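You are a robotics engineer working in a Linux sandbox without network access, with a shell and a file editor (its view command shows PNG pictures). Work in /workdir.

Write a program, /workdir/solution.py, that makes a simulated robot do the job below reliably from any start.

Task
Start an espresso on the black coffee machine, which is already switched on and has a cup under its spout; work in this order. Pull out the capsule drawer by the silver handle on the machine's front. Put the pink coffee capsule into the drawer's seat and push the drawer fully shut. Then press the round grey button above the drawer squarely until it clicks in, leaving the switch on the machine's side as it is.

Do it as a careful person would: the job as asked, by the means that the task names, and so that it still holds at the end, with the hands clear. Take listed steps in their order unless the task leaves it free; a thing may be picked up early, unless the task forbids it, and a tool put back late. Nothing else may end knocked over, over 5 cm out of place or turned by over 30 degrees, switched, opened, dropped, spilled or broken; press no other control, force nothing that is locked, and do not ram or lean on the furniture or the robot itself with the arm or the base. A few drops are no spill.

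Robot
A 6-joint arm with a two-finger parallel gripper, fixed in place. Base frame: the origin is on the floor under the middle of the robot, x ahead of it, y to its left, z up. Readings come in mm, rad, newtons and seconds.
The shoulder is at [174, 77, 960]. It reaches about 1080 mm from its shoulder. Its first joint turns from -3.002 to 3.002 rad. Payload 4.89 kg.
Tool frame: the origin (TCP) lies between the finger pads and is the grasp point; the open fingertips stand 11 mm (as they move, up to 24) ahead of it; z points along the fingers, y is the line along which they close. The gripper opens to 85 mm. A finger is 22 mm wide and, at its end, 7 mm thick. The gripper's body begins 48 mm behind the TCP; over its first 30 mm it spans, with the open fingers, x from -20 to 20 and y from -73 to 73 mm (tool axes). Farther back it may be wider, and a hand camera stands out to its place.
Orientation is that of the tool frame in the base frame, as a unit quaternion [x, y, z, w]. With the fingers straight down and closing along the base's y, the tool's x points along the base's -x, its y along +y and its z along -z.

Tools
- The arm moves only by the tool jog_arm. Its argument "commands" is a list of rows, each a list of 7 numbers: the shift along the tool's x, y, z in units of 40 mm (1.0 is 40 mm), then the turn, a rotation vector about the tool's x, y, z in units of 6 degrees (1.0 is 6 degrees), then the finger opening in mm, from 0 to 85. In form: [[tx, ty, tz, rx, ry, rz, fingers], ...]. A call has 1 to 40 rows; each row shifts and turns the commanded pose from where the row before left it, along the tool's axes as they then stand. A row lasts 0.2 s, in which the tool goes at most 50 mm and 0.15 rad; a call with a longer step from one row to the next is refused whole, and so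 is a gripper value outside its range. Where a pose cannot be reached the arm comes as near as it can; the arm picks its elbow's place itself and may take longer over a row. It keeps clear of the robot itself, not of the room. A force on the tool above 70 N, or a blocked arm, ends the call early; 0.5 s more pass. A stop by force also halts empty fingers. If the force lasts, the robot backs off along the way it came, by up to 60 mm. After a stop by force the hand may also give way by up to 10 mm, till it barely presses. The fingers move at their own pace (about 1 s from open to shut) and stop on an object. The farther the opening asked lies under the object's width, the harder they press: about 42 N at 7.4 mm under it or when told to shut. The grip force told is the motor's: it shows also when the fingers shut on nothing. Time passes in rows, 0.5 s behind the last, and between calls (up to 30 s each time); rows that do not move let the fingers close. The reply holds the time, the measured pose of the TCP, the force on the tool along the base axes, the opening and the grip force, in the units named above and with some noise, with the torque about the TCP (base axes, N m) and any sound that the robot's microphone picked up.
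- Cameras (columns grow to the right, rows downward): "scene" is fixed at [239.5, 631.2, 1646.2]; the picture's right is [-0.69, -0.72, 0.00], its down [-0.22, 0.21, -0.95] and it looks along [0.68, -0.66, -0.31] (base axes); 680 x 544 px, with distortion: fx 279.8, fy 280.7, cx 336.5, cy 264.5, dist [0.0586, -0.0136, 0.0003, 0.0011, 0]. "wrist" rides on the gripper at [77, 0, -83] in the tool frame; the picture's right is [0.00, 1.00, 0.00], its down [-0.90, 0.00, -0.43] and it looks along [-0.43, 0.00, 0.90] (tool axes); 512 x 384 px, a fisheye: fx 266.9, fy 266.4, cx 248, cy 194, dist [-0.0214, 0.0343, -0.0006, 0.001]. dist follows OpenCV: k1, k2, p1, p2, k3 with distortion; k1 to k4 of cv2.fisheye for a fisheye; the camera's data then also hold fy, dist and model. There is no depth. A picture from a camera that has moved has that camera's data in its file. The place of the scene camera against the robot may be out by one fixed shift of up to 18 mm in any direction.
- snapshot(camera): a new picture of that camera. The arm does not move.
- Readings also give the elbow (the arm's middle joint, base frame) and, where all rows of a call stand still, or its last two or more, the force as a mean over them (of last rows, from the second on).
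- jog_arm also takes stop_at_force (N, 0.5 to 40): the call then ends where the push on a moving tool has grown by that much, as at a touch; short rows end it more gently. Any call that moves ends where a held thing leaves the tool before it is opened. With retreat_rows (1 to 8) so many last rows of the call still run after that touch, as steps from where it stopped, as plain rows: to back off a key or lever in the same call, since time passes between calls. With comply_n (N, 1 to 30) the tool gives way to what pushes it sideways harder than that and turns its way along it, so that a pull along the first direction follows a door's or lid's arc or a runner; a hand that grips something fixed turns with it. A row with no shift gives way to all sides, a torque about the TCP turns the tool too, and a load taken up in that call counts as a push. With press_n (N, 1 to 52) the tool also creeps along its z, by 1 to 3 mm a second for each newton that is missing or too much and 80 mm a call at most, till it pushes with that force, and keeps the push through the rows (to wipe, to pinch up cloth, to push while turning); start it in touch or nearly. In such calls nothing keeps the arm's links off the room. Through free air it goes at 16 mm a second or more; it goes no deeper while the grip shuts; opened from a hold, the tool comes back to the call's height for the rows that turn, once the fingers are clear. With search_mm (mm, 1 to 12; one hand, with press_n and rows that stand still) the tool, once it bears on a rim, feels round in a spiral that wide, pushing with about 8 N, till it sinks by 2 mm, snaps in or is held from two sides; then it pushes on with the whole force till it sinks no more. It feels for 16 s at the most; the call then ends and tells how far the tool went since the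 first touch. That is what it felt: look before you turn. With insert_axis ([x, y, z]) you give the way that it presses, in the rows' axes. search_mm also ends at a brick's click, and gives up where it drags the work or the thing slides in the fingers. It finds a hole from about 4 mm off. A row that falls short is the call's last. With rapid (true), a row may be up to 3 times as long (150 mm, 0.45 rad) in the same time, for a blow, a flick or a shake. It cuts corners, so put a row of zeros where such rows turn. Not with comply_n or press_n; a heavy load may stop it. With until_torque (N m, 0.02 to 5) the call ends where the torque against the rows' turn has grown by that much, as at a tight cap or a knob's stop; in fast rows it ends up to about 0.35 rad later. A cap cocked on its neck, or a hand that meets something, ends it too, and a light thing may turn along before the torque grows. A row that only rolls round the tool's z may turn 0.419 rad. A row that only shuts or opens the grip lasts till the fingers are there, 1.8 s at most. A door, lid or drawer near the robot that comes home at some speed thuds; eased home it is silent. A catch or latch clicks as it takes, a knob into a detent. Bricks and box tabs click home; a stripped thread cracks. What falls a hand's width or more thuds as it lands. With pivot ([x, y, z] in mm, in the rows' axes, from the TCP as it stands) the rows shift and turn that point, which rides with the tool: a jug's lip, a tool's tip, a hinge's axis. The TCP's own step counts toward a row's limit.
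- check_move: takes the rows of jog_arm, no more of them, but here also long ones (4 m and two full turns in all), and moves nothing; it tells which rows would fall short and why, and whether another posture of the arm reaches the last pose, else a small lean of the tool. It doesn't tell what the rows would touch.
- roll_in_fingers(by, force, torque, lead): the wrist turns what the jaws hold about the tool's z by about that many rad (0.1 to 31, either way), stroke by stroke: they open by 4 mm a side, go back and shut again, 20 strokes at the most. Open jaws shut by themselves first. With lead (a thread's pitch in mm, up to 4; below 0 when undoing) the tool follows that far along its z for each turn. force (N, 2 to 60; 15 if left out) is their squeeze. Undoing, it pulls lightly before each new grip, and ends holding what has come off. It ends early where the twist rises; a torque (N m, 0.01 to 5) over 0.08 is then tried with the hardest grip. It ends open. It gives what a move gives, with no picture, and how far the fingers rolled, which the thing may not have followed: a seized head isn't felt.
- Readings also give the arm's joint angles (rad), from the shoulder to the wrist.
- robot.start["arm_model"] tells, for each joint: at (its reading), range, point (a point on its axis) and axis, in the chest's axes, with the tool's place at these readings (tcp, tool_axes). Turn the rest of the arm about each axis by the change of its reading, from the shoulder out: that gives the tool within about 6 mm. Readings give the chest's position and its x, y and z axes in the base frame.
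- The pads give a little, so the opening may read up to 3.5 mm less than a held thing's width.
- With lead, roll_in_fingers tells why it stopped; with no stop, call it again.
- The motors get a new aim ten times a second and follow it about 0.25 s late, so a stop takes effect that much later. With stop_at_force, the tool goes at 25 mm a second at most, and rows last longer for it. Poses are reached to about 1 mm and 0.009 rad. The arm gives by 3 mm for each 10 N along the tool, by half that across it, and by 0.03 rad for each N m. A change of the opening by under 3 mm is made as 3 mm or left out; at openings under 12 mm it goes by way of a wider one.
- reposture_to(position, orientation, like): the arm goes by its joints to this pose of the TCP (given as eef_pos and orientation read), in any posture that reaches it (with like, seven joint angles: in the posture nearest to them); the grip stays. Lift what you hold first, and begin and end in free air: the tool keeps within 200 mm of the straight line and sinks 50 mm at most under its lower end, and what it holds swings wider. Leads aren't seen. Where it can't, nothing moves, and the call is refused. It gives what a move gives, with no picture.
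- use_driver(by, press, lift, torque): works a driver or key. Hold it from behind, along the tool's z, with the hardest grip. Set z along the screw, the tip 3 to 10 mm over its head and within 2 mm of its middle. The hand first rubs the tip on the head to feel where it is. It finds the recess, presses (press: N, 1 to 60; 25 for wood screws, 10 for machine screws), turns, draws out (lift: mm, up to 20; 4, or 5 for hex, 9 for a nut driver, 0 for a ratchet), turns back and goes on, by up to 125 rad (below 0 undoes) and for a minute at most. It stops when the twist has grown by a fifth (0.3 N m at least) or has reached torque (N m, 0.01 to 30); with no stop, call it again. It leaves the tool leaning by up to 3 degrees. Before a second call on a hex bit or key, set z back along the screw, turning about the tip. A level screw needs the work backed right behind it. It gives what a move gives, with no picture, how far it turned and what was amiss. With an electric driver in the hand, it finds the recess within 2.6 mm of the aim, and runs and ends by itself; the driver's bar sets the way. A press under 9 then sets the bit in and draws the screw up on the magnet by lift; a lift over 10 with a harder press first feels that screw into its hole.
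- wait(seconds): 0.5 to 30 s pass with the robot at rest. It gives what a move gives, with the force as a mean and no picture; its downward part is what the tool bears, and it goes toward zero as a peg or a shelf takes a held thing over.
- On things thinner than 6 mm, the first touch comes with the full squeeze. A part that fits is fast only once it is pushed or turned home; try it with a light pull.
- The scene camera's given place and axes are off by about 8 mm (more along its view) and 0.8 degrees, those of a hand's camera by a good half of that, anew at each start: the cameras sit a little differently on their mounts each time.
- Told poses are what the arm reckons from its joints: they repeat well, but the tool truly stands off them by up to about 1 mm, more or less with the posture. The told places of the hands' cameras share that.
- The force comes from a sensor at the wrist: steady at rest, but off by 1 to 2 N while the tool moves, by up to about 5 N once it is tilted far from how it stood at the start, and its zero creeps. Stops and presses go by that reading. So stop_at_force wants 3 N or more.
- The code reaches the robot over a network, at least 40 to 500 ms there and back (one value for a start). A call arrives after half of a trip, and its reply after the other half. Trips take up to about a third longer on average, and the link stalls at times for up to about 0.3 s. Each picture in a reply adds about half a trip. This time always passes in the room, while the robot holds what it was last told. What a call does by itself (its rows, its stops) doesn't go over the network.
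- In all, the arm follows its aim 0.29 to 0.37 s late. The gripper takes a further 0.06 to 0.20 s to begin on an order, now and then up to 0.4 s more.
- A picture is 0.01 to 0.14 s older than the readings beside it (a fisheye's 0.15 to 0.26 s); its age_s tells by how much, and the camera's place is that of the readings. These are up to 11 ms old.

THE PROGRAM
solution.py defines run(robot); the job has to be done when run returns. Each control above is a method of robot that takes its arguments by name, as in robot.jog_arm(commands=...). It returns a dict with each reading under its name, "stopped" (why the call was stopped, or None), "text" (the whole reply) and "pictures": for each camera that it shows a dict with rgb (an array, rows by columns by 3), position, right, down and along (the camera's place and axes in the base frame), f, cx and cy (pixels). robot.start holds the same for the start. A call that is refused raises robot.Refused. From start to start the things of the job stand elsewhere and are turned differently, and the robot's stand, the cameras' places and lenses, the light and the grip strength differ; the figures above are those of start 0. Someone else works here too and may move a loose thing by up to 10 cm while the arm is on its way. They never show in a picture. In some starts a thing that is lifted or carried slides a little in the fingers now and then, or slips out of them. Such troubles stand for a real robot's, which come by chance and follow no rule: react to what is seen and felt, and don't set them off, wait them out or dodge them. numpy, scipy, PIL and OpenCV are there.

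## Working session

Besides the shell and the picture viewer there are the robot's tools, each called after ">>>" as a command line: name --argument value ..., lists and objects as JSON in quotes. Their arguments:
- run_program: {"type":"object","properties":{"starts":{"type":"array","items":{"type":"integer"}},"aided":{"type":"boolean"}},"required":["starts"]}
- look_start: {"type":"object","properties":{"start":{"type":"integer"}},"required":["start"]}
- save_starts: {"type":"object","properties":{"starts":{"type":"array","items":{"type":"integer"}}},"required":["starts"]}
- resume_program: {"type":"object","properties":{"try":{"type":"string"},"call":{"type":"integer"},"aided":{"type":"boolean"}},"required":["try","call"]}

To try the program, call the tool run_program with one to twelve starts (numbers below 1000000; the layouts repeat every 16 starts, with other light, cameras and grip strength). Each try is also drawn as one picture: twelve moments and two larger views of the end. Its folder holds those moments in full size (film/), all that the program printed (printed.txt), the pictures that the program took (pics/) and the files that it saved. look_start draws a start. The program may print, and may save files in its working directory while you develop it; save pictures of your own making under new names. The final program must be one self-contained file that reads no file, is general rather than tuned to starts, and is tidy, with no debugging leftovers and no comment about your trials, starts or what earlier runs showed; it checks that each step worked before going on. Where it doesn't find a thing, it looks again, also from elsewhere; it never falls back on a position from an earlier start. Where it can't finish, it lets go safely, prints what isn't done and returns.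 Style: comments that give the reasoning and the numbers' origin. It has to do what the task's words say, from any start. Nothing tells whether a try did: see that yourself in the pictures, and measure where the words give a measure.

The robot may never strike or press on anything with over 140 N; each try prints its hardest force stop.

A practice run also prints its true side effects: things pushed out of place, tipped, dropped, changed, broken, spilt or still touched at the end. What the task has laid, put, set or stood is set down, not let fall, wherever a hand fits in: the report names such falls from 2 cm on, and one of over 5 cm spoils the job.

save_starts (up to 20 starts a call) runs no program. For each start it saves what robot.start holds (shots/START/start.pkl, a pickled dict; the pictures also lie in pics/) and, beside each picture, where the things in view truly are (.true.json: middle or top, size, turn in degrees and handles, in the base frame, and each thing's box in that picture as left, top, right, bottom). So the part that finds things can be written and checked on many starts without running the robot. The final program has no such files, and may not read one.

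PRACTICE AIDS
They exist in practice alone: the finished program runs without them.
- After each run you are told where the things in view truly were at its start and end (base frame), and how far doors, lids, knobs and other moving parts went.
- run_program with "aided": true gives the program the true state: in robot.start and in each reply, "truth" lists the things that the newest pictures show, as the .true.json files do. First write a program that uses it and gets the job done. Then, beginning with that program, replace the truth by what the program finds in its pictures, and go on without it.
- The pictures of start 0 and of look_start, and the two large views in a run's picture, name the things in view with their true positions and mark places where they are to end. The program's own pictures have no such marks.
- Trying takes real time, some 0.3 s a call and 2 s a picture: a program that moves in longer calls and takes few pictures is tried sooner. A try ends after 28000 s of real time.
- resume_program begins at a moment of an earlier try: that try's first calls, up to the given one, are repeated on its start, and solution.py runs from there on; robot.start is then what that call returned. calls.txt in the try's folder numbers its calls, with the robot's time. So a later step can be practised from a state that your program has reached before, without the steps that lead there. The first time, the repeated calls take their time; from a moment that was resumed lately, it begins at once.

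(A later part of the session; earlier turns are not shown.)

>>> run_program --starts '[0,4,5,6,7,8,9,10,12,13,14,15]' --aided true

```text
start 0: the program ran to its end; ended at 134 s after 68 calls; force stops 0; side effects: none; picture: runs/009_start0/film.png
truly, at the start (base frame, mm): capsule drawer middle [847.0, -175.0, 1118.0], slid to 0.0 (shut 0.0, open 110.0); coffee capsule middle [817.0, -456.0, 1040.0], turned -157.0 degrees; capsule seat top [854.0, -175.0, 1105.0], turned -90.0 degrees; brew button middle [787.0, -155.0, 1185.0], slid to -0.0 (shut 0.0, open 4.0)
truly, at the end (base frame, mm): capsule drawer middle [847.0, -175.0, 1118.0], slid to 0.0 (shut 0.0, open 110.0); coffee capsule middle [855.0, -174.0, 1120.0], turned -127.0 degrees; capsule seat top [854.0, -175.0, 1105.0], turned -90.0 degrees; brew button middle [787.0, -155.0, 1185.0], slid to -0.0 (shut 0.0, open 4.0); espresso cup middle [845.0, -186.0, 1008.0], turned -90.0 degrees; coffee capsule middle [806.0, -350.0, 1040.0], turned -90.0 degrees; coffee machine switch middle [940.0, -92.0, 1070.0], turned to 70.0 degrees (shut 0.0, open 70.0); coffee capsule middle [866.0, -350.0, 1040.0], turned -90.0 degrees; roll of interfacing tape middle [674.0, 30.0, 867.0], turned -90.0 degrees; coffee capsule middle [924.0, -370.0, 1040.0], turned -90.0 degrees; pack of insoles middle [995.0, 99.0, 1209.0], turned -88.0 degrees; sugar box middle [994.0, -380.0, 1067.0], turned -100.0 degrees
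truly, parts that move: capsule drawer slides from 0 (shut) to 110 (open) mm: 0 at the start, 0 to 110 on the way, 0 at the end; brew button slides from 0 (shut) to 4 (open) mm: -0 at the start, -0 to 4 on the way, -0 at the end; coffee machine switch turns from 0 (shut) to 70 (open) degrees: 70 at the start, 70 to 70 on the way, 70 at the end
Done: the capsule is in, the drawer is shut and the button has clicked.

start 4: the program ran to its end; ended at 147 s after 68 calls; force stops 0; side effects: none; picture: runs/009_start4/film.png
truly, at the start (base frame, mm): capsule drawer middle [847.0, -75.0, 1118.0], slid to 0.0 (shut 0.0, open 110.0); coffee capsule middle [810.0, -382.0, 1040.0], turned 88.0 degrees; capsule seat top [854.0, -75.0, 1105.0], turned -90.0 degrees; brew button middle [787.0, -55.0, 1185.0], slid to -0.0 (shut 0.0, open 4.0)
truly, at the end (base frame, mm): capsule drawer middle [847.0, -75.0, 1118.0], slid to 0.0 (shut 0.0, open 110.0); coffee capsule middle [855.0, -75.0, 1120.0], turned 114.0 degrees; brew button middle [787.0, -55.0, 1185.0], slid to -0.0 (shut 0.0, open 4.0); espresso cup middle [845.0, -86.0, 1008.0], turned -90.0 degrees; coffee capsule middle [810.0, -250.0, 1040.0], turned -90.0 degrees; coffee machine switch middle [940.0, 8.0, 1070.0], turned to 70.0 degrees (shut 0.0, open 70.0); coffee capsule middle [870.0, -250.0, 1040.0], turned -90.0 degrees; roll of interfacing tape middle [674.0, 130.0, 867.0], turned -90.0 degrees; coffee capsule middle [928.0, -270.0, 1040.0], turned -90.0 degrees; pack of insoles middle [995.0, 199.0, 1209.0], turned -88.0 degrees
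truly, parts that move: capsule drawer slides from 0 (shut) to 110 (open) mm: 0 at the start, 0 to 110 on the way, 0 at the end; brew button slides from 0 (shut) to 4 (open) mm: -0 at the start, -0 to 4 on the way, -0 at the end; coffee machine switch turns from 0 (shut) to 70 (open) degrees: 70 at the start, 70 to 70 on the way, 70 at the end
Done: the capsule is in, the drawer is shut and the button has clicked.

start 5: the program ran to its end; ended at 139 s after 68 calls; force stops 0; side effects: none; picture: runs/009_start5/film.png
truly, at the start (base frame, mm): capsule drawer middle [747.0, -75.0, 1118.0], slid to 0.0 (shut 0.0, open 110.0); coffee capsule middle [727.0, -420.0, 1040.0], turned -74.0 degrees
truly, at the end (base frame, mm): capsule drawer middle [747.0, -75.0, 1118.0], slid to 0.0 (shut 0.0, open 110.0); coffee capsule middle [754.0, -75.0, 1120.0], turned -42.0 degrees; brew button middle [687.0, -55.0, 1185.0], slid to -0.0 (shut 0.0, open 4.0); espresso cup middle [745.0, -86.0, 1008.0], turned -90.0 degrees; coffee capsule middle [704.0, -250.0, 1040.0], turned -90.0 degrees; coffee machine switch middle [840.0, 8.0, 1070.0], turned to 70.0 degrees (shut 0.0, open 70.0); coffee capsule middle [764.0, -250.0, 1040.0], turned -90.0 degrees; coffee capsule middle [822.0, -270.0, 1040.0], turned -90.0 degrees; pack of insoles middle [895.0, 199.0, 1209.0], turned -88.0 degrees; sugar box middle [892.0, -280.0, 1067.0], turned -100.0 degrees
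truly, parts that move: capsule drawer slides from 0 (shut) to 110 (open) mm: 0 at the start, 0 to 110 on the way, 0 at the end; brew button slides from 0 (shut) to 4 (open) mm: -0 at the start, -0 to 4 on the way, -0 at the end; coffee machine switch turns from 0 (shut) to 70 (open) degrees: 70 at the start, 70 to 70 on the way, 70 at the end
Done: the capsule is in, the drawer is shut and the button has clicked.

start 6: the program ran to its end; ended at 133 s after 68 calls; force stops 0; side effects: none; picture: runs/009_start6/film.png
truly, at the start (base frame, mm): capsule drawer middle [797.0, -125.0, 1118.0], slid to 0.0 (shut 0.0, open 110.0); coffee capsule middle [772.0, -451.0, 1040.0], turned -110.0 degrees; capsule seat top [804.0, -125.0, 1105.0], turned -90.0 degrees; brew button middle [737.0, -105.0, 1185.0], slid to -0.0 (shut 0.0, open 4.0)
truly, at the end (base frame, mm): capsule drawer middle [797.0, -125.0, 1118.0], slid to 0.0 (shut 0.0, open 110.0); coffee capsule middle [804.0, -124.0, 1120.0], turned -77.0 degrees; capsule seat top [804.0, -125.0, 1105.0], turned -90.0 degrees; brew button middle [737.0, -105.0, 1185.0], slid to -0.0 (shut 0.0, open 4.0); espresso cup middle [795.0, -136.0, 1008.0], turned -90.0 degrees; coffee capsule middle [751.0, -300.0, 1040.0], turned -90.0 degrees; coffee machine switch middle [890.0, -42.0, 1070.0], turned to 70.0 degrees (shut 0.0, open 70.0); coffee capsule middle [811.0, -300.0, 1040.0], turned -90.0 degrees; coffee capsule middle [869.0, -320.0, 1040.0], turned -90.0 degrees; pack of insoles middle [945.0, 149.0, 1209.0], turned -88.0 degrees; sugar box middle [939.0, -330.0, 1067.0], turned -100.0 degrees
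truly, parts that move: capsule drawer slides from 0 (shut) to 110 (open) mm: 0 at the start, 0 to 110 on the way, 0 at the end; brew button slides from 0 (shut) to 4 (open) mm: -0 at the start, -0 to 4 on the way, -0 at the end; coffee machine switch turns from 0 (shut) to 70 (open) degrees: 70 at the start, 70 to 70 on the way, 70 at the end
Done: the capsule is in, the drawer is shut and the button has clicked.

start 7: the program ran to its end; ended at 131 s after 71 calls; force stops 0; side effects: none; picture: runs/009_start7/film.png
truly, at the start (base frame, mm): capsule drawer middle [652.0, 546.0, 1118.0], slid to 0.0 (shut 0.0, open 110.0); coffee capsule middle [793.0, 345.0, 1040.0], turned 111.0 degrees; capsule seat top [657.0, 551.0, 1105.0], turned -45.0 degrees; brew button middle [595.0, 518.0, 1185.0], slid to -0.0 (shut 0.0, open 4.0); fitting room curtain middle [705.0, -124.0, 1135.0], its own corners [[1231.0, 423.0, 22.0], [215.0, -714.0, 23.0], [209.0, -619.0, 2250.0], [1202.0, 375.0, 2250.0]], 3% lying open
truly, at the end (base frame, mm): capsule drawer middle [652.0, 546.0, 1118.0], slid to 0.0 (shut 0.0, open 110.0); coffee capsule middle [657.0, 552.0, 1120.0], turned 130.0 degrees; capsule seat top [657.0, 551.0, 1105.0], turned -45.0 degrees; brew button middle [595.0, 518.0, 1185.0], slid to -0.0 (shut 0.0, open 4.0); espresso cup middle [658.0, 537.0, 1008.0], turned -45.0 degrees; coffee capsule middle [723.0, 370.0, 1040.0], turned -45.0 degrees; coffee capsule middle [766.0, 413.0, 1040.0], turned -45.0 degrees; coffee machine switch middle [659.0, 671.0, 1070.0], turned to 70.0 degrees (shut 0.0, open 70.0); coffee capsule middle [821.0, 439.0, 1040.0], turned -45.0 degrees; roll of interfacing tape middle [384.0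, 569.0, 867.0], turned -45.0 degrees; sugar box middle [877.0, 482.0, 1067.0], turned -55.0 degrees; pack of insoles middle [563.0, 845.0, 1209.0], turned -43.0 degrees
truly, parts that move: capsule drawer slides from 0 (shut) to 110 (open) mm: 0 at the start, 0 to 110 on the way, 0 at the end; brew button slides from 0 (shut) to 4 (open) mm: -0 at the start, -0 to 4 on the way, -0 at the end; coffee machine switch turns from 0 (shut) to 70 (open) degrees: 70 at the start, 70 to 70 on the way, 70 at the end
Done: the capsule is in, the drawer is shut and the button has clicked.

start 8: the program ran to its end; ended at 134 s after 68 calls; force stops 0; side effects: none; picture: runs/009_start8/film.png
truly, at the start (base frame, mm): capsule drawer middle [847.0, -75.0, 1118.0], slid to 0.0 (shut 0.0, open 110.0); coffee capsule middle [820.0, -325.0, 1040.0], turned 156.0 degrees; capsule seat top [854.0, -75.0, 1105.0], turned -90.0 degrees
truly, at the end (base frame, mm): capsule drawer middle [847.0, -75.0, 1118.0], slid to 0.0 (shut 0.0, open 110.0); coffee capsule middle [857.0, -75.0, 1120.0], turned 179.0 degrees; capsule seat top [854.0, -75.0, 1105.0], turned -90.0 degrees; brew button middle [787.0, -55.0, 1185.0], slid to -0.0 (shut 0.0, open 4.0); espresso cup middle [845.0, -86.0, 1008.0], turned -90.0 degrees; coffee capsule middle [797.0, -250.0, 1040.0], turned -90.0 degrees; coffee capsule middle [857.0, -250.0, 1040.0], turned -90.0 degrees; coffee machine switch middle [940.0, 8.0, 1070.0], turned to 70.0 degrees (shut 0.0, open 70.0); coffee capsule middle [915.0, -270.0, 1040.0], turned -90.0 degrees; sugar box middle [985.0, -280.0, 1067.0], turned -100.0 degrees; pack of insoles middle [995.0, 199.0, 1209.0], turned -88.0 degrees
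truly, parts that move: capsule drawer slides from 0 (shut) to 110 (open) mm: 0 at the start, 0 to 110 on the way, 0 at the end; brew button slides from 0 (shut) to 4 (open) mm: -0 at the start, -0 to 4 on the way, -0 at the end; coffee machine switch turns from 0 (shut) to 70 (open) degrees: 70 at the start, 70 to 70 on the way, 70 at the end
Done: the capsule is in, the drawer is shut and the button has clicked.

start 9: the program ran to its end; ended at 157 s after 68 calls; force stops 0; side effects: none; picture: runs/009_start9/film.png
truly, at the start (base frame, mm): capsule drawer middle [797.0, -125.0, 1118.0], slid to 0.0 (shut 0.0, open 110.0); coffee capsule middle [756.0, -485.0, 1040.0], turned 3.0 degrees; brew button middle [737.0, -105.0, 1185.0], slid to -0.0 (shut 0.0, open 4.0)
truly, at the end (base frame, mm): capsule drawer middle [797.0, -125.0, 1118.0], slid to 0.0 (shut 0.0, open 110.0); coffee capsule middle [806.0, -126.0, 1120.0], turned 37.0 degrees; capsule seat top [804.0, -125.0, 1105.0], turned -90.0 degrees; brew button middle [737.0, -105.0, 1185.0], slid to -0.0 (shut 0.0, open 4.0); espresso cup middle [795.0, -136.0, 1008.0], turned -90.0 degrees; coffee capsule middle [747.0, -300.0, 1040.0], turned -90.0 degrees; coffee capsule middle [807.0, -300.0, 1040.0], turned -90.0 degrees; coffee machine switch middle [890.0, -42.0, 1070.0], turned to 70.0 degrees (shut 0.0, open 70.0); roll of interfacing tape middle [624.0, 80.0, 867.0], turned -90.0 degrees; coffee capsule middle [865.0, -320.0, 1040.0], turned -90.0 degrees; sugar box middle [935.0, -330.0, 1067.0], turned -100.0 degrees; pack of insoles middle [945.0, 149.0, 1209.0], turned -88.0 degrees
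truly, parts that move: capsule drawer slides from 0 (shut) to 110 (open) mm: 0 at the start, 0 to 110 on the way, 0 at the end; brew button slides from 0 (shut) to 4 (open) mm: -0 at the start, -0 to 4 on the way, -0 at the end; coffee machine switch turns from 0 (shut) to 70 (open) degrees: 70 at the start, 70 to 70 on the way, 70 at the end
Done: the capsule is in, the drawer is shut and the button has clicked.

start 10: the program ran to its end; ended at 187 s after 100 calls; force stops 0; side effects: none; picture: runs/009_start10/film.png
truly, at the start (base frame, mm): capsule drawer middle [797.0, -75.0, 1118.0], slid to 0.0 (shut 0.0, open 110.0); coffee capsule middle [780.0, -352.0, 1040.0], turned 41.0 degrees; brew button middle [737.0, -55.0, 1185.0], slid to -0.0 (shut 0.0, open 4.0)
truly, at the end (base frame, mm): capsule drawer middle [797.0, -75.0, 1118.0], slid to 0.0 (shut 0.0, open 110.0); coffee capsule middle [805.0, -75.0, 1120.0], turned 57.0 degrees; brew button middle [737.0, -55.0, 1185.0], slid to -0.0 (shut 0.0, open 4.0); espresso cup middle [795.0, -86.0, 1008.0], turned -90.0 degrees; coffee capsule middle [759.0, -250.0, 1040.0], turned -90.0 degrees; coffee machine switch middle [890.0, 8.0, 1070.0], turned to 70.0 degrees (shut 0.0, open 70.0); coffee capsule middle [819.0, -250.0, 1040.0], turned -90.0 degrees; roll of interfacing tape middle [624.0, 130.0, 867.0], turned -90.0 degrees; coffee capsule middle [877.0, -270.0, 1040.0], turned -90.0 degrees; pack of insoles middle [945.0, 199.0, 1209.0], turned -88.0 degrees; sugar box middle [947.0, -280.0, 1067.0], turned -100.0 degrees
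truly, parts that move: capsule drawer slides from 0 (shut) to 110 (open) mm: 0 at the start, 0 to 110 on the way, 0 at the end; brew button slides from 0 (shut) to 4 (open) mm: -0 at the start, -0 to 3.1 on the way, -0 at the end; coffee machine switch turns from 0 (shut) to 70 (open) degrees: 70 at the start, 70 to 70 on the way, 70 at the end
Done: the capsule is in, the drawer is shut and the button has clicked.

start 12: the program ran to its end; ended at 124 s after 68 calls; force stops 0; side effects: none; picture: runs/009_start12/film.png
truly, at the start (base frame, mm): capsule drawer middle [797.0, -75.0, 1118.0], slid to 0.0 (shut 0.0, open 110.0); coffee capsule middle [772.0, -422.0, 1040.0], turned 88.0 degrees; brew button middle [737.0, -55.0, 1185.0], slid to -0.0 (shut 0.0, open 4.0)
truly, at the end (base frame, mm): capsule drawer middle [797.0, -75.0, 1118.0], slid to 0.0 (shut 0.0, open 110.0); coffee capsule middle [806.0, -75.0, 1120.0], turned 118.0 degrees; brew button middle [737.0, -55.0, 1185.0], slid to -0.0 (shut 0.0, open 4.0); espresso cup middle [795.0, -86.0, 1008.0], turned -90.0 degrees; coffee capsule middle [762.0, -250.0, 1040.0], turned -90.0 degrees; coffee machine switch middle [890.0, 8.0, 1070.0], turned to 70.0 degrees (shut 0.0, open 70.0); coffee capsule middle [822.0, -250.0, 1040.0], turned -90.0 degrees; roll of interfacing tape middle [624.0, 130.0, 867.0], turned -90.0 degrees; coffee capsule middle [880.0, -270.0, 1040.0], turned -90.0 degrees; pack of insoles middle [945.0, 199.0, 1209.0], turned -88.0 degrees
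truly, parts that move: capsule drawer slides from 0 (shut) to 110 (open) mm: 0 at the start, 0 to 110 on the way, 0 at the end; brew button slides from 0 (shut) to 4 (open) mm: -0 at the start, -0 to 4 on the way, -0 at the end; coffee machine switch turns from 0 (shut) to 70 (open) degrees: 70 at the start, 70 to 70 on the way, 70 at the end
Done: the capsule is in, the drawer is shut and the button has clicked.

start 13: the program ran to its end; ended at 127 s after 68 calls; force stops 0; side effects: none; picture: runs/009_start13/film.png
truly, at the start (base frame, mm): capsule drawer middle [797.0, -125.0, 1118.0], slid to 0.0 (shut 0.0, open 110.0); coffee capsule middle [765.0, -425.0, 1040.0], turned 160.0 degrees; brew button middle [737.0, -105.0, 1185.0], slid to -0.0 (shut 0.0, open 4.0)
truly, at the end (base frame, mm): capsule drawer middle [797.0, -125.0, 1118.0], slid to 0.0 (shut 0.0, open 110.0); coffee capsule middle [806.0, -125.0, 1120.0], turned -170.0 degrees; capsule seat top [804.0, -125.0, 1105.0], turned -90.0 degrees; brew button middle [737.0, -105.0, 1185.0], slid to -0.0 (shut 0.0, open 4.0); espresso cup middle [795.0, -136.0, 1008.0], turned -90.0 degrees; coffee capsule middle [754.0, -300.0, 1040.0], turned -90.0 degrees; coffee machine switch middle [890.0, -42.0, 1070.0], turned to 70.0 degrees (shut 0.0, open 70.0); coffee capsule middle [814.0, -300.0, 1040.0], turned -90.0 degrees; roll of interfacing tape middle [624.0, 80.0, 867.0], turned -90.0 degrees; coffee capsule middle [872.0, -320.0, 1040.0], turned -90.0 degrees; pack of insoles middle [945.0, 149.0, 1209.0], turned -88.0 degrees; sugar box middle [942.0, -330.0, 1067.0], turned -100.0 degrees
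truly, parts that move: capsule drawer slides from 0 (shut) to 110 (open) mm: 0 at the start, 0 to 110 on the way, 0 at the end; brew button slides from 0 (shut) to 4 (open) mm: -0 at the start, -0 to 4 on the way, -0 at the end; coffee machine switch turns from 0 (shut) to 70 (open) degrees: 70 at the start, 70 to 70 on the way, 70 at the end
Done: the capsule is in, the drawer is shut and the button has clicked.

start 14: the program ran to its end; ended at 124 s after 68 calls; force stops 0; side effects: none; picture: runs/009_start14/film.png
truly, at the start (base frame, mm): capsule drawer middle [797.0, -125.0, 1118.0], slid to 0.0 (shut 0.0, open 110.0); coffee capsule middle [762.0, -369.0, 1040.0], turned 178.0 degrees; capsule seat top [804.0, -125.0, 1105.0], turned -90.0 degrees; fitting room curtain middle [361.0, -636.0, 1135.0], its own corners [[1119.0, -622.0, 22.0], [-404.0, -707.0, 23.0], [-340.0, -635.0, 2250.0], [1065.0, -635.0, 2250.0]], 3% lying open
truly, at the end (base frame, mm): capsule drawer middle [797.0, -125.0, 1118.0], slid to 0.0 (shut 0.0, open 110.0); coffee capsule middle [804.0, -125.0, 1120.0], turned -154.0 degrees; brew button middle [737.0, -105.0, 1185.0], slid to -0.0 (shut 0.0, open 4.0); espresso cup middle [795.0, -136.0, 1008.0], turned -90.0 degrees; coffee capsule middle [732.0, -300.0, 1040.0], turned -90.0 degrees; coffee capsule middle [792.0, -300.0, 1040.0], turned -90.0 degrees; coffee machine switch middle [890.0, -42.0, 1070.0], turned to 70.0 degrees (shut 0.0, open 70.0); coffee capsule middle [850.0, -320.0, 1040.0], turned -90.0 degrees; sugar box middle [920.0, -330.0, 1067.0], turned -100.0 degrees; pack of insoles middle [945.0, 149.0, 1209.0], turned -88.0 degrees
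truly, parts that move: capsule drawer slides from 0 (shut) to 110 (open) mm: 0 at the start, 0 to 110 on the way, 0 at the end; brew button slides from 0 (shut) to 4 (open) mm: -0 at the start, -0 to 4 on the way, -0 at the end; coffee machine switch turns from 0 (shut) to 70 (open) degrees: 70 at the start, 70 to 70 on the way, 70 at the end
Done: the capsule is in, the drawer is shut and the button has clicked.

start 15: the program ran to its end; ended at 153 s after 68 calls; force stops 0; side effects: none; picture: runs/009_start15/film.png
truly, at the start (base frame, mm): capsule drawer middle [797.0, -125.0, 1118.0], slid to 0.0 (shut 0.0, open 110.0); coffee capsule middle [762.0, -402.0, 1040.0], turned -1.0 degrees; brew button middle [737.0, -105.0, 1185.0], slid to -0.0 (shut 0.0, open 4.0)
truly, at the end (base frame, mm): capsule drawer middle [797.0, -125.0, 1118.0], slid to 0.0 (shut 0.0, open 110.0); coffee capsule middle [807.0, -125.0, 1120.0], turned 29.0 degrees; brew button middle [737.0, -105.0, 1185.0], slid to -0.0 (shut 0.0, open 4.0); espresso cup middle [795.0, -136.0, 1008.0], turned -90.0 degrees; coffee capsule middle [756.0, -300.0, 1040.0], turned -90.0 degrees; coffee machine switch middle [890.0, -42.0, 1070.0], turned to 70.0 degrees (shut 0.0, open 70.0); coffee capsule middle [816.0, -300.0, 1040.0], turned -90.0 degrees; roll of interfacing tape middle [624.0, 80.0, 867.0], turned -90.0 degrees; coffee capsule middle [874.0, -320.0, 1040.0], turned -90.0 degrees; pack of insoles middle [945.0, 149.0, 1209.0], turned -88.0 degrees; sugar box middle [944.0, -330.0, 1067.0], turned -100.0 degrees
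truly, parts that move: capsule drawer slides from 0 (shut) to 110 (open) mm: 0 at the start, 0 to 110 on the way, 0 at the end; brew button slides from 0 (shut) to 4 (open) mm: -0 at the start, -0 to 4 on the way, -0 at the end; coffee machine switch turns from 0 (shut) to 70 (open) degrees: 70 at the start, 70 to 70 on the way, 70 at the end
Done: the capsule is in, the drawer is shut and the button has clicked.
```

```bash
cd /workdir && cat dev/sol.py
```

```text
"""Start an espresso: open the capsule drawer, seat the pink capsule, shut the
drawer and press the brew button.

Everything is found with the wrist camera, as the scene camera may be hidden.
Lengths are in mm, forces in N, angles in degrees unless stated.
"""
from collections import namedtuple

import cv2
import numpy as np
from scipy.optimize import least_squares
from scipy.spatial.transform import Rotation as Rot

UP = np.array([0.0, 0.0, 1.0])

# The machine's own dimensions, measured on it. Machine frame: origin in the
# middle of the button's face, x into the machine, y to the left, z up.
BUTTON_SPOT = np.array([2.1, 0.0, 0.0])    # middle of the button's outline
LAMP_SPOT = np.array([8.4, -60.0, -1.0])   # green ready lamp
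BUTTON_RADIUS = 11.0
MIDDLE = -20.0                             # y of the machine's middle plane
HANDLE = np.array([-7.0, MIDDLE, -60.0])   # middle of the 10 mm bar, drawer shut
SEAT = np.array([71.0, MIDDLE, -80.0])     # floor of the 80 x 80 seat, drawer shut
TRAVEL = 110.0                             # the drawer's full stroke
WARM_UP_S = 13.0                           # the lamp lights when the water is hot

# The capsule is a cup that stands on its narrow foot, with a flanged lid.
LID_RADIUS, FOOT_RADIUS, HEIGHT, FLANGE = 22.8, 11.8, 31.0, 2.0
LYING_TILT = 72.0                          # its axis when on its side, from the taper

TIP = 24.0                                 # shut fingertips, ahead of the TCP
BASE_AXIS = np.array([60.0, 0.0, 0.0])     # the arm's first joint

Capsule = namedtuple("Capsule", "lid axis misfit")


class GiveUp(Exception):
    """The job cannot be carried on safely."""


def unit(v):
    v = np.asarray(v, float)
    return v / np.linalg.norm(v, axis=-1, keepdims=True)


def level(heading):
    """Level unit vector with that heading."""
    return np.array([np.cos(np.radians(heading)), np.sin(np.radians(heading)), 0.0])


def bearing(v):
    return np.degrees(np.arctan2(v[1], v[0]))


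def attitude(heading, lean, roll=0.0):
    """Tool axes with the fingers `lean` off straight down toward `heading`.

    At roll 0 they close sideways and the camera is on the robot's side; at
    roll 90 they close in the upright plane and the camera is on the left.
    """
    return Rot.from_euler("ZYZ", [heading, 180.0 - lean, roll], degrees=True).as_matrix()


# ---------------------------------------------------------------- pictures

class View:
    """A fisheye picture. `mount` corrects the camera's told pose by a shift
    (mm) and a rotation vector (rad), both in the camera's axes."""

    def __init__(self, picture, mount):
        self.rgb = np.asarray(picture["rgb"], np.float32)
        self.told_place = np.array(picture["position"], float)
        self.told_axes = np.column_stack([picture[k] for k in ("right", "down", "along")])
        self.focal = np.array([picture["f"], picture["fy"]])
        self.centre = np.array([picture["cx"], picture["cy"]])
        self.poly = np.r_[np.array(picture["dist"])[3::-1], 1.0]
        self.place, self.axes = self.pose(mount)

    def pose(self, mount):
        return (self.told_place + self.told_axes @ mount[:3],
                self.told_axes @ Rot.from_rotvec(mount[3:]).as_matrix())

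    def bend(self, angle):
        return angle * np.polyval(self.poly, angle ** 2)

    def project(self, points, mount):
        place, axes = self.pose(mount)
        p = (points - place) @ axes
        r = np.maximum(np.hypot(p[:, 0], p[:, 1]), 1e-9)
        return self.centre + self.focal * p[:, :2] * (self.bend(np.arctan2(r, p[:, 2])) / r)[:, None]

    def rays(self, pixels):
        q = (np.atleast_2d(pixels) - self.centre) / self.focal
        r = np.maximum(np.hypot(q[:, 0], q[:, 1]), 1e-9)
        table = np.linspace(0.0, 1.5, 600)
        angle = np.interp(r, self.bend(table), table)
        return np.c_[q * (np.sin(angle) / r)[:, None], np.cos(angle)] @ self.axes.T


def round_spots(rgb):
    """Bright round spots on a dark ground, with centres to a fraction of a pixel.

    The red channel is used, since the lamp's green halo is dark in it. Several
    thresholds are tried, so that the exposure does not matter.
    """
    red = cv2.GaussianBlur(rgb[..., 0], (0, 0), 0.6)
    turn = np.linspace(0, 2 * np.pi, 16, endpoint=False)
    ring = np.c_[np.cos(turn), np.sin(turn)]

    def colours(pixels):
        pixels = pixels.astype(np.float32)
        return cv2.remap(rgb, pixels[None, :, 0], pixels[None, :, 1], cv2.INTER_LINEAR)[0]

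    spots = []
    for threshold in (45, 70, 95, 120, 150, 185):
        _, _, stats, centres = cv2.connectedComponentsWithStats((red > threshold).astype(np.uint8))
        for (_, _, w, h, area), centre in zip(stats[1:], centres[1:]):
            # An ellipse fills 79 % of its box.
            if not (7 < area < 3000 and area > 0.62 * w * h and max(w, h) < 1.7 * min(w, h)):
                continue
            if any(np.hypot(*(centre - s["pixel"])) < s["radius"] for s in spots):
                continue
            half = np.array([w, h]) / 2
            inside = np.median(colours(centre + 0.4 * half * ring), axis=0)
            around = colours(centre + (1.25 * half + 1.5) * ring)
            ground, glare = np.percentile(around[:, 0], [50, 85])
            if inside[0] < 60 or ground > 0.55 * inside[0] or glare > 0.7 * inside[0]:
                continue
            # The outline is taken at half the contrast, in a patch enlarged 4 times.
            k, centre = int(1.3 * half.max() + 3), np.round(centre)
            patch = cv2.resize(cv2.getRectSubPix(red, (2 * k + 1, 2 * k + 1), tuple(centre)),
                               None, fx=4, fy=4)
            _, labels, fine, middles = cv2.connectedComponentsWithStats(
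                (patch > (inside[0] + ground) / 2).astype(np.uint8))
            i = labels[4 * k + 2, 4 * k + 2]
            if i == 0 or fine[i, 2:4].max() >= len(patch) - 2:
                continue
            green = (around[:, 1] - around[:, 0]) / (around[:, 1] + around[:, 0] + 20)
            spots.append({"pixel": centre - k + (middles[i] + 0.5) / 4 - 0.5,
                          "radius": np.sqrt(fine[i, 4] / np.pi) / 4,
                          "colour": inside, "halo": np.percentile(green, 15)})
    return spots


def button_and_lamp(view):
    """Pixels of the grey button and of the lamp on its right, and the button's
    range by its size; None if the pair is not in the picture."""
    spots = round_spots(view.rgb)
    lamps = [s for s in spots if s["halo"] > 0.15 and s["colour"][1] > 140]
    greys = [s for s in spots if s["halo"] < 0.12 and np.ptp(s["colour"]) < 0.3 * s["colour"].max()]
    for lamp in sorted(lamps, key=lambda s: -s["halo"]):
        for button in greys:
            pixels = np.array([button["pixel"], lamp["pixel"]])
            to_button, to_lamp = view.rays(pixels)
            leftward = unit(to_button - to_lamp) @ unit(np.cross(UP, to_button + to_lamp))
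            # Seen squarely they are 5.5 button radii apart and the button is twice as wide.
            apart = np.hypot(*(pixels[0] - pixels[1])) / button["radius"]
            if 3 < apart < 7.5 and 1.3 < button["radius"] / lamp["radius"] < 3.5 and leftward > 0.85:
                return pixels, BUTTON_RADIUS * view.focal[0] / button["radius"]
    return None


def pink_mask(rgb):
    """Pink has more blue than green, unlike the orange things and the wood;
    the floor on red leaves out the capsule's dim reflection."""
    r, g, b = cv2.split(cv2.GaussianBlur(rgb, (0, 0), 0.8))
    mask = (r > 70) & (g < 0.72 * r) & (b > g + 0.05 * r) & (b > 0.4 * r) & (b < 0.95 * r)
    return cv2.morphologyEx(mask.astype(np.uint8), cv2.MORPH_OPEN, np.ones((3, 3), np.uint8))


class Outline:
    """A patch's convex outline, as 36 planes through the camera that touch it."""

    def __init__(self, view, pixels):
        rays = view.rays(pixels)
        self.place, self.focal, self.ray = view.place, view.focal[0], unit(rays.mean(axis=0))
        across = unit(np.cross(self.ray, view.axes[:, 1]))
        turn = np.linspace(0, 2 * np.pi, 36, endpoint=False)
        out = np.outer(np.cos(turn), across) + np.outer(np.sin(turn), np.cross(self.ray, across))
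        reach = ((rays / (rays @ self.ray)[:, None]) @ out.T).max(axis=0)
        self.normals = unit(out - reach[:, None] * self.ray)
        # From any side the capsule's outline has a mean radius of about 21 mm.
        self.rough = self.place + self.ray * 21.0 / reach.mean()

    def errors(self, lid, axis):
        """How far a capsule so placed sticks out of each plane, in softened pixels."""
        cos = self.normals @ axis
        sin = np.sqrt(np.maximum(1 - cos ** 2, 1e-9))
        support = np.max([LID_RADIUS * sin, LID_RADIUS * sin - FLANGE * cos,
                          FOOT_RADIUS * sin - HEIGHT * cos], axis=0)
        gap = (self.normals @ (lid - self.place) + support) / np.linalg.norm(lid - self.place)
        gap = gap * self.focal + 0.8    # blur widens the patch by that many pixels
        # Shaded or hidden parts go missing from the patch, so sticking out costs little.
        return np.where(gap > 0, np.sqrt(np.log1p(gap ** 2)), -np.sqrt(2 * np.hypot(1, gap) - 2))


def pink_outlines(view):
    """Outlines of the pink patches below the camera, largest first."""
    contours = cv2.findContours(pink_mask(view.rgb), cv2.RETR_EXTERNAL, cv2.CHAIN_APPROX_NONE)[0]
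    contours = sorted((c for c in contours if cv2.contourArea(c) > 60), key=cv2.contourArea)
    outlines = [Outline(view, c[:, 0]) for c in contours[::-1]]
    return [o for o in outlines if o.ray[2] < -0.15]


def fit_pose(outlines, axis_of, guess=()):
    """Fit the capsule to outlines; `axis_of` makes its axis from free angles."""
    def errors(x):
        return np.concatenate([o.errors(x[:3], axis_of(*x[3:])) for o in outlines])

    lid = outlines[-1].rough + axis_of(*guess) * HEIGHT / 3
    fit = least_squares(errors, np.r_[lid, guess], max_nfev=60)
    return Capsule(fit.x[:3], axis_of(*fit.x[3:]), np.sqrt(np.mean(fit.fun ** 2)))


def fit_resting(outlines):
    """The capsule at rest: upright, unless another way fits clearly better."""
    upright = fit_pose(outlines, lambda: UP)
    if upright.misfit < 0.6:
        return upright
    tilt = np.radians(LYING_TILT)
    others = [fit_pose(outlines, lambda h: level(h) * np.sin(tilt) + UP * np.cos(tilt), [heading])
              for heading in range(0, 360, 60)] + [fit_pose(outlines, lambda: -UP)]
    best = min(others, key=lambda c: c.misfit)
    return best if best.misfit < 0.65 * upright.misfit else upright


def clutter(view, height):
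    """Points of the other bright, coloured things, as seen on a level plane."""
    hsv = cv2.cvtColor(view.rgb / 255, cv2.COLOR_RGB2HSV)
    near_pink = cv2.dilate(pink_mask(view.rgb), np.ones((9, 9), np.uint8))
    mask = ((hsv[..., 1] > 0.3) & (hsv[..., 2] > 0.5) & (near_pink == 0)).astype(np.uint8)
    rows, columns = np.nonzero(cv2.erode(mask, np.ones((3, 3), np.uint8))[::2, ::2])
    rays = view.rays(2.0 * np.c_[columns, rows])
    rays = rays[rays[:, 2] < -0.2]
    return view.place + rays * ((height - view.place[2]) / rays[:, 2])[:, None]


# ---------------------------------------------------------------- the arm

class Hand:
    """Straight moves of the tool, its fingers and its camera."""

    def __init__(self, robot):
        self.robot, self.reading = robot, robot.start
        self.opening = 85.0
        self.mount = np.zeros(6)

    @property
    def place(self):
        return np.array(self.reading["eef_pos"], float)

    @property
    def axes(self):
        return Rot.from_quat(self.reading["orientation"]).as_matrix()

    @property
    def width(self):
        return self.reading["gripper_width"]

    def heard(self, sound):
        return any(line.startswith("heard") and sound in line
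                   for line in self.reading["text"].splitlines())

    def rows(self, place, axes, step, turn_step=7.5):
        """Equal rows along the straight way; a row's units are 40 mm and 6 degrees."""
        shift, now = place - self.place, self.axes
        turn = Rot.from_matrix(now.T @ axes).as_rotvec(degrees=True)
        count = int(max(np.linalg.norm(shift) / step, np.linalg.norm(turn) / turn_step)) + 1
        rows = []
        for _ in range(count):
            rows.append(np.r_[now.T @ shift / count / 40, turn / count / 6, self.opening].tolist())
            now = now @ Rot.from_rotvec(turn / count, degrees=True).as_matrix()
        return rows

    def still(self, count):
        return [[0.0] * 6 + [float(self.opening)]] * count

    def jog(self, rows, **options):
        """Run the rows; False if something stopped them."""
        for i in range(0, len(rows), 40):
            self.reading = self.robot.jog_arm(commands=rows[i:i + 40], **options)
            if self.reading["stopped"]:
                return False
        return True

    def move(self, place, axes=None, step=35.0, **options):
        """Go straight at `step` mm a row; two still rows let the arm catch up."""
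        axes = self.axes if axes is None else axes
        return self.jog(self.rows(place, axes, step) + self.still(2), **options)

    def go(self, place, axes=None, step=35.0):
        """A move through free air that has to arrive."""
        for _ in range(3):
            self.move(place, axes, step)
            if np.linalg.norm(self.place - place) < 2.0:
                return
            if np.linalg.norm(self.reading["ft_force"]) > 20:
                break
        raise GiveUp("the arm could not get where it had to go")

    def reaches(self, place, axes):
        rows = self.rows(place, axes, 200.0, 45.0)
        return "would fall short" not in self.robot.check_move(commands=rows)["text"]

    def fingers(self, opening):
        self.opening = float(opening)
        self.jog(self.still(1))

    def look(self):
        return View(self.robot.snapshot(camera="wrist")["pictures"]["wrist"], self.mount)


# ---------------------------------------------------------------- the machine

class Machine:
    """The machine's frame, fitted to all sightings of its button and lamp."""

    def __init__(self, origin, yaw):
        self.origin, self.yaw, self.sightings = origin, yaw, []

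    @property
    def axes(self):
        return np.column_stack([level(self.yaw), level(self.yaw + 90), UP])

    @property
    def inward(self):
        return level(self.yaw)

    def at(self, point):
        return self.origin + self.axes @ np.asarray(point, float)

    def local(self, place):
        return (place - self.origin) @ self.axes

    def facing(self, turn, lean, roll=0.0):
        return attitude(self.yaw + turn, lean, roll)

    def sight(self, hand):
        """Take a picture and refit the frame together with the camera's mount.

        The mount is off by some 4 mm and 0.007 rad; views with the hand rolled
        and leaning different ways tell that from the machine's place.
        """
< truncated lines 345-358 >
...wo spots
            return False
        self.origin, self.yaw, hand.mount = fit.x[:3], fit.x[3], fit.x[4:]
        self.sightings = sightings
        return True


def spot_machine(hand):
    """Sweep the camera round the robot until the machine shows in two views."""
    shoulder = hand.reading["chest position"][2]
    for heading, lean in ((0, 50), (45, 50), (-40, 50), (-20, 35), (20, 35), (70, 50), (20, 65), (-20, 65)):
        # The hand stays near the robot and about as high as it starts, above the furniture.
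        station = BASE_AXIS + 400 * level(heading) + (shoulder + 380) * UP
        hand.go(station, attitude(heading, lean))
        hand.reading = hand.robot.wait(seconds=max(0.5, WARM_UP_S - hand.reading["time_s"]))
        view = hand.look()
        found = button_and_lamp(view)
        if found is None:
            continue
        pixels, distance = found
        ray = view.rays(pixels[0])[0]
        machine = Machine(view.place + distance * ray, bearing(ray))
        machine.sightings.append((view, pixels))
        # A second view from 100 mm aside gives the range, and which way the front faces.
        nearer = np.sign(bearing(ray) - heading) or 1.0
        for side in (nearer, -nearer):
            place = station + 100 * side * level(heading + 90)
            hand.go(place, attitude((heading + bearing(machine.origin - place)) / 2, lean))
            if machine.sight(hand):
                return machine
    raise GiveUp("the coffee machine was not found")


def measure_machine(hand, machine):
    """Close views from the right, from above and from the left, good to 1 mm.

    The camera keeps above the button, as the glossy front glares from below.
    Each round is a little higher, in case glare spoils a view all the same.
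    """
    hand.go(machine.at([-200, MIDDLE, 110]), machine.facing(0, 45))
    machine.sight(hand)
    views = (([-75, -10, 30], (0, 60, -90)), ([-75, -30, 30], (-25, 55, -45)),
             ([-65, -20, 45], (0, 25, 0)), ([-75, -50, 25], (0, 60, 90)),
             ([-80, 0, 0], (-20, 85, 90)))
    for rise in (0, 25, 45):
        seen = 0
        for point, angles in views:
            hand.go(machine.at(point) + rise * UP, machine.facing(*angles))
            seen += machine.sight(hand)
        if seen >= 4 or len(machine.sightings) >= 9:
            return
        hand.go(machine.at([-120, MIDDLE, 70]), machine.facing(0, 50))
    raise GiveUp("the machine's front could not be measured")


def travel(hand, machine, place, axes, step=35.0):
    """Go between the machine's front and the places beside it, round its head.

    The corner points keep the gripper (73 mm to each side) clear of the head
    (65 mm to each side) and a held capsule above the open drawer's wall.
    """
    def side(p):
        y = machine.local(p)[1] - MIDDLE
        return 0 if abs(y) < 150 else np.sign(y)

    sides = side(hand.place), side(place)
    if sides[0] != sides[1]:
        for s in filter(None, sides):
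            if not hand.move(machine.at([-60, MIDDLE + 170 * s, 5]), axes, step):
                return False
    return hand.move(place, axes, step)


# ---------------------------------------------------------------- the drawer

def take_handle(hand, machine, out):
    """Grip the bar from the front with the drawer `out` mm open.

    Returns the TCP's place for the shut drawer. Pointing 15 degrees down keeps
    the wrist off the robot; 7 mm short, the tips keep off the drawer's front.
    """
    axes = machine.facing(0, 75, 90)
    home = machine.at(HANDLE) - 7 * axes[:, 2]
    grasp = home - out * machine.inward
    hand.opening = 36.0
    hand.go(grasp - 45 * axes[:, 2], axes)
    if not hand.move(grasp, axes, step=6, stop_at_force=6):
        raise GiveUp("something is in the way of the drawer's handle")
    hand.fingers(0)
    if not 6 < hand.width < 14:
        raise GiveUp("the drawer's handle was not where it should be")
    hand.jog(hand.still(4), comply_n=3)    # centres the fingers on the bar
    return home


def leave_handle(hand):
    hand.fingers(36)
    hand.go(hand.place - 45 * hand.axes[:, 2])


def slide_drawer(hand, machine, home, goal):
    """Slide the held drawer to its end stop at `goal`; returns how far out it is."""
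    def out():
        return (home - hand.place) @ machine.inward

    way = machine.inward * np.sign(out() - goal)
    # Most of the way the hand gives sideways, so that it follows the runners.
    hand.move(hand.place + way * (abs(goal - out()) - 6), step=7, comply_n=4)
    # The rest is eased home at 4 mm/s. A stiff drawer may take up to 40 N.
    for force in (10, 25, 40):
        free = hand.move(hand.place + way * (abs(goal - out()) + 14), step=0.8, stop_at_force=force)
        if hand.width < 6 or (not free and abs(goal - out()) < 2.5):
            break
    return out()


def open_drawer(hand, machine):
    out = 0.0
    for _ in range(3):
        home = take_handle(hand, machine, out)
        out = min(slide_drawer(hand, machine, home, TRAVEL), TRAVEL)
        held = hand.width > 6
        leave_handle(hand)
        if held and out > TRAVEL - 4:
            # Up and away from the handle while the hand rolls back.
            hand.opening = 85.0
            hand.go(machine.at([-170, MIDDLE, 40]), machine.facing(0, 45, 45))
            return
    raise GiveUp("the drawer did not come fully out")


def shut_drawer(hand, machine):
    hand.go(machine.at([-170, MIDDLE, 40]), machine.facing(0, 45, 45))
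    out = TRAVEL
    for _ in range(2):
        home = take_handle(hand, machine, out)
        out = max(slide_drawer(hand, machine, home, 0.0), 0.0)
        leave_handle(hand)
        if out < 2.5:
            return
    raise GiveUp("the drawer did not shut fully")


# ---------------------------------------------------------------- the capsule

GRASP_OPENING = 62.0    # 8 mm of play on each side of the lid
SQUEEZE = 41.0          # a few mm under the lid's width: the lightest grip, for a thin cup


def open_seat(machine):
    return machine.at(SEAT - [TRAVEL, 0, 0])


def nearest_outline(view, place, within):
    """The pink outline whose direction passes within so many mm of that place."""
    for outline in pink_outlines(view):
        sized = 0.6 < np.linalg.norm(outline.rough - view.place) / np.linalg.norm(place - view.place) < 2.2
        if sized and np.linalg.norm(np.cross(outline.ray, place - view.place)) < within:
            return outline
    return None


def spot_capsule(hand, machine):
    """Rough place of the pink capsule, looked for in front of and beside the machine."""
    hand.opening = 85.0
    for point, turn, lean in (([-100, MIDDLE, 40], 0, 20), ([-80, -260, 20], -15, 25),
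                              ([-20, -300, 20], -20, 30), ([-160, -150, 40], -15, 10),
                              ([-100, 180, 40], 15, 25), ([-200, MIDDLE, 0], 0, 30)):
        travel(hand, machine, machine.at(point), machine.facing(turn, lean))
        for outline in pink_outlines(hand.look()):
            capsule = fit_resting([outline])
            if capsule.misfit < 1.3 and np.linalg.norm(capsule.lid - machine.origin) < 700:
                return capsule
    raise GiveUp("the pink capsule was not found")


def hover_attitude(hand, place, heading):
    """The steepest lean, from 25 degrees on, with which the arm reaches there."""
    for lean in (25, 30, 35, 40):
        if hand.reaches(place, attitude(heading, lean)):
            return lean
    return None


def grasp_headings(lid, others):
    """Headings for the grasp, best first: room for both fingers, and else
    straight out from the robot, where the arm reaches farthest."""
    outward = bearing(lid - BASE_AXIS)
    near = others[np.linalg.norm(others - lid, axis=1) < 90] - lid

    def merit(turn):
        # A leaning finger covers 32 mm along the heading and 12 mm across it.
        along = np.abs(near @ level(outward + turn)) - 16
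        across = np.abs(np.abs(near @ level(outward + turn + 90)) - GRASP_OPENING / 2 - 4) - 6
        room = np.hypot(np.maximum(along, 0), np.maximum(across, 0)).min(initial=10.0)
        return room - abs(turn) / 15

    return [outward + turn for turn in sorted(range(-60, 76, 15), key=merit, reverse=True)]


def close_in(hand, machine, rough):
    """Hover above the capsule and measure it; follows it if it has been moved.

    Returns the capsule and the points of the things around it, or None.
    """
    for _ in range(4):
        heading = bearing(rough.lid - BASE_AXIS)
        outlines = []
        for aside in (-45, 20):
            place = rough.lid + 95 * UP - 30 * level(heading) + aside * level(heading + 90)
            lean = hover_attitude(hand, place, heading)
            if lean is None:
                raise GiveUp("the pink capsule is out of reach")
            travel(hand, machine, place, attitude(heading, lean))
            view = hand.look()
            outlines.append(nearest_outline(view, rough.lid, 130))
        if outlines[-1] is None:
            return None
        if outlines[0] is not None:
            capsule = fit_resting(outlines)
            if capsule.misfit < 1.0 and np.linalg.norm(capsule.lid - rough.lid) < 40:
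                return capsule, clutter(view, capsule.lid[2])
        rough = fit_resting(outlines[-1:])
    return None


def still_there(hand, capsule):
    """The capsule as seen now, or None if it is no longer within 8 mm of its place."""
    outline = nearest_outline(hand.look(), capsule.lid, 30)
    if outline is None:
        return None
    now = fit_pose([outline], lambda: capsule.axis)
    return now if now.misfit < 1.8 and np.linalg.norm(now.lid - capsule.lid) < 8 else None


def holding(hand):
    return SQUEEZE + 1.5 < hand.width < 2 * LID_RADIUS + 3 and hand.reading["grip_force"] > 5


def pick(hand, capsule, others):
    """Take the upright capsule by its flange and lift it; returns the lean, or None."""
    hand.opening = GRASP_OPENING
    for heading in grasp_headings(capsule.lid, others)[:4]:
        lean = hover_attitude(hand, capsule.lid + 70 * UP, heading)
        if lean is None:
            continue
        axes, above = attitude(heading, lean), capsule.lid + 60 * UP
        hand.go(above, axes)
        # Someone may move it at any time: look again just before the tips
        # pass the lid, and once more before they close.
        hand.go(capsule.lid + 36 * UP, axes, step=12)
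        there = still_there(hand, capsule)
        if there is None:
            hand.go(above)
            return None
        if not hand.move(capsule.lid + 2 * UP, axes, step=5, stop_at_force=4):
            hand.go(np.r_[hand.place[:2], above[2]], step=12)    # a finger met something
            continue
        if still_there(hand, capsule) is not None:
            hand.fingers(SQUEEZE)
        if holding(hand):
            hand.move(above, step=10)
            if holding(hand):
                return lean
        hand.fingers(GRASP_OPENING)
        hand.go(above, step=12)
        return None
    raise GiveUp("the fingers find no room beside the capsule")


def held_capsule(hand):
    """The capsule as it sits in the fingers now; it can only have slid or swung in them."""
    outline = nearest_outline(hand.look(), hand.place, 40)
    if outline is None or not holding(hand):
        return None
    closing = hand.axes[:, 1]
    return fit_pose([outline], lambda swing: Rot.from_rotvec(closing * swing, degrees=True).apply(UP), [0.0])


def set_in_seat(hand, machine, lean):
    """Carry the capsule over and stand it in the middle of the seat."""
    seat, axes = open_seat(machine), machine.facing(0, lean)
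    # The drawer's wall is 40 mm high; the capsule's foot passes 14 mm above it.
    travel(hand, machine, seat + (40 + 14 + HEIGHT) * UP, axes, step=20)
    capsule = held_capsule(hand)
    if capsule is None:
        return
    offset = hand.place - capsule.lid
    standing = seat + HEIGHT * UP + offset
    hand.move(standing + 8 * UP, axes, step=5, stop_at_force=4) and \
        hand.move(standing - 5 * UP, axes, step=1, stop_at_force=3)
    hand.fingers(55)    # the fingers' backs then keep 5 mm from the walls
    hand.go(hand.place + 55 * UP - 10 * machine.inward, step=8)


def seated(hand, machine):
    """Whether the capsule is seen standing in the seat."""
    seat = open_seat(machine)
    outlines = []
    for y in (-25, 25):
        hand.go(seat + machine.axes @ [-5, y, 100], machine.facing(0, 15))
        outlines.append(nearest_outline(hand.look(), seat + HEIGHT * UP, 45))
    if None in outlines:
        return False
    capsule = fit_resting(outlines)
    x, y, z = (capsule.lid - seat) @ machine.axes
    return capsule.axis[2] > 0.9 and max(abs(x), abs(y)) < 20 and abs(z - HEIGHT) < 6


def load_capsule(hand, machine):
    rough = None
    for _ in range(8):
        found = close_in(hand, machine, rough or spot_capsule(hand, machine))
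        rough = None
        if found is None:
            continue
        capsule, others = found
        if capsule.axis[2] < 0.9:
            raise GiveUp("the capsule has fallen over")
        lean = pick(hand, capsule, others)
        if lean is None:
            rough = capsule
            continue
        set_in_seat(hand, machine, lean)
        if seated(hand, machine):
            return
    raise GiveUp("the capsule could not be put into the seat")


# ---------------------------------------------------------------- the button

def press_button(hand, machine):
    """One square push with the shut fingertips, growing until the button clicks."""
    axes = machine.facing(0, 90, 90)
    hand.opening = 0.0
    hand.go(machine.at([-TIP - 40, 0, 0]), axes)
    hand.go(machine.at([-TIP - 4, 0, 0]), axes, step=10)
    clicked = False
    for force in (12, 25, 45):    # a button takes 2 to 40 N
        hand.jog(hand.still(10), press_n=force)
        clicked = hand.heard("click")
        if clicked:
            break
    hand.move(machine.at([-TIP - 30, 0, 0]), axes, step=8)
    hand.move(machine.at([-150, 0, 20]), axes)
    if not clicked:
        raise GiveUp("the button did not click")


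def withdraw(hand):
    """Let go of a held handle and back off along the fingers."""
    if hand.opening == 0 and hand.width > 3:
        hand.fingers(36)
    hand.move(hand.place - 50 * hand.axes[:, 2], step=10, stop_at_force=15)


def run(robot):
    hand = Hand(robot)
    steps = [("pull out the drawer", open_drawer), ("put the capsule in its seat", load_capsule),
             ("shut the drawer", shut_drawer), ("press the button", press_button)]
    try:
        machine = spot_machine(hand)
        measure_machine(hand, machine)
        while steps:
            steps[0][1](hand, machine)
            steps.pop(0)
    except (GiveUp, robot.Refused) as reason:
        withdraw(hand)
        print(f"Stopped: {reason}. Not done: {', '.join(name for name, _ in steps)}.")
    else:
        print("Done: the capsule is in, the drawer is shut and the button has clicked.")
```

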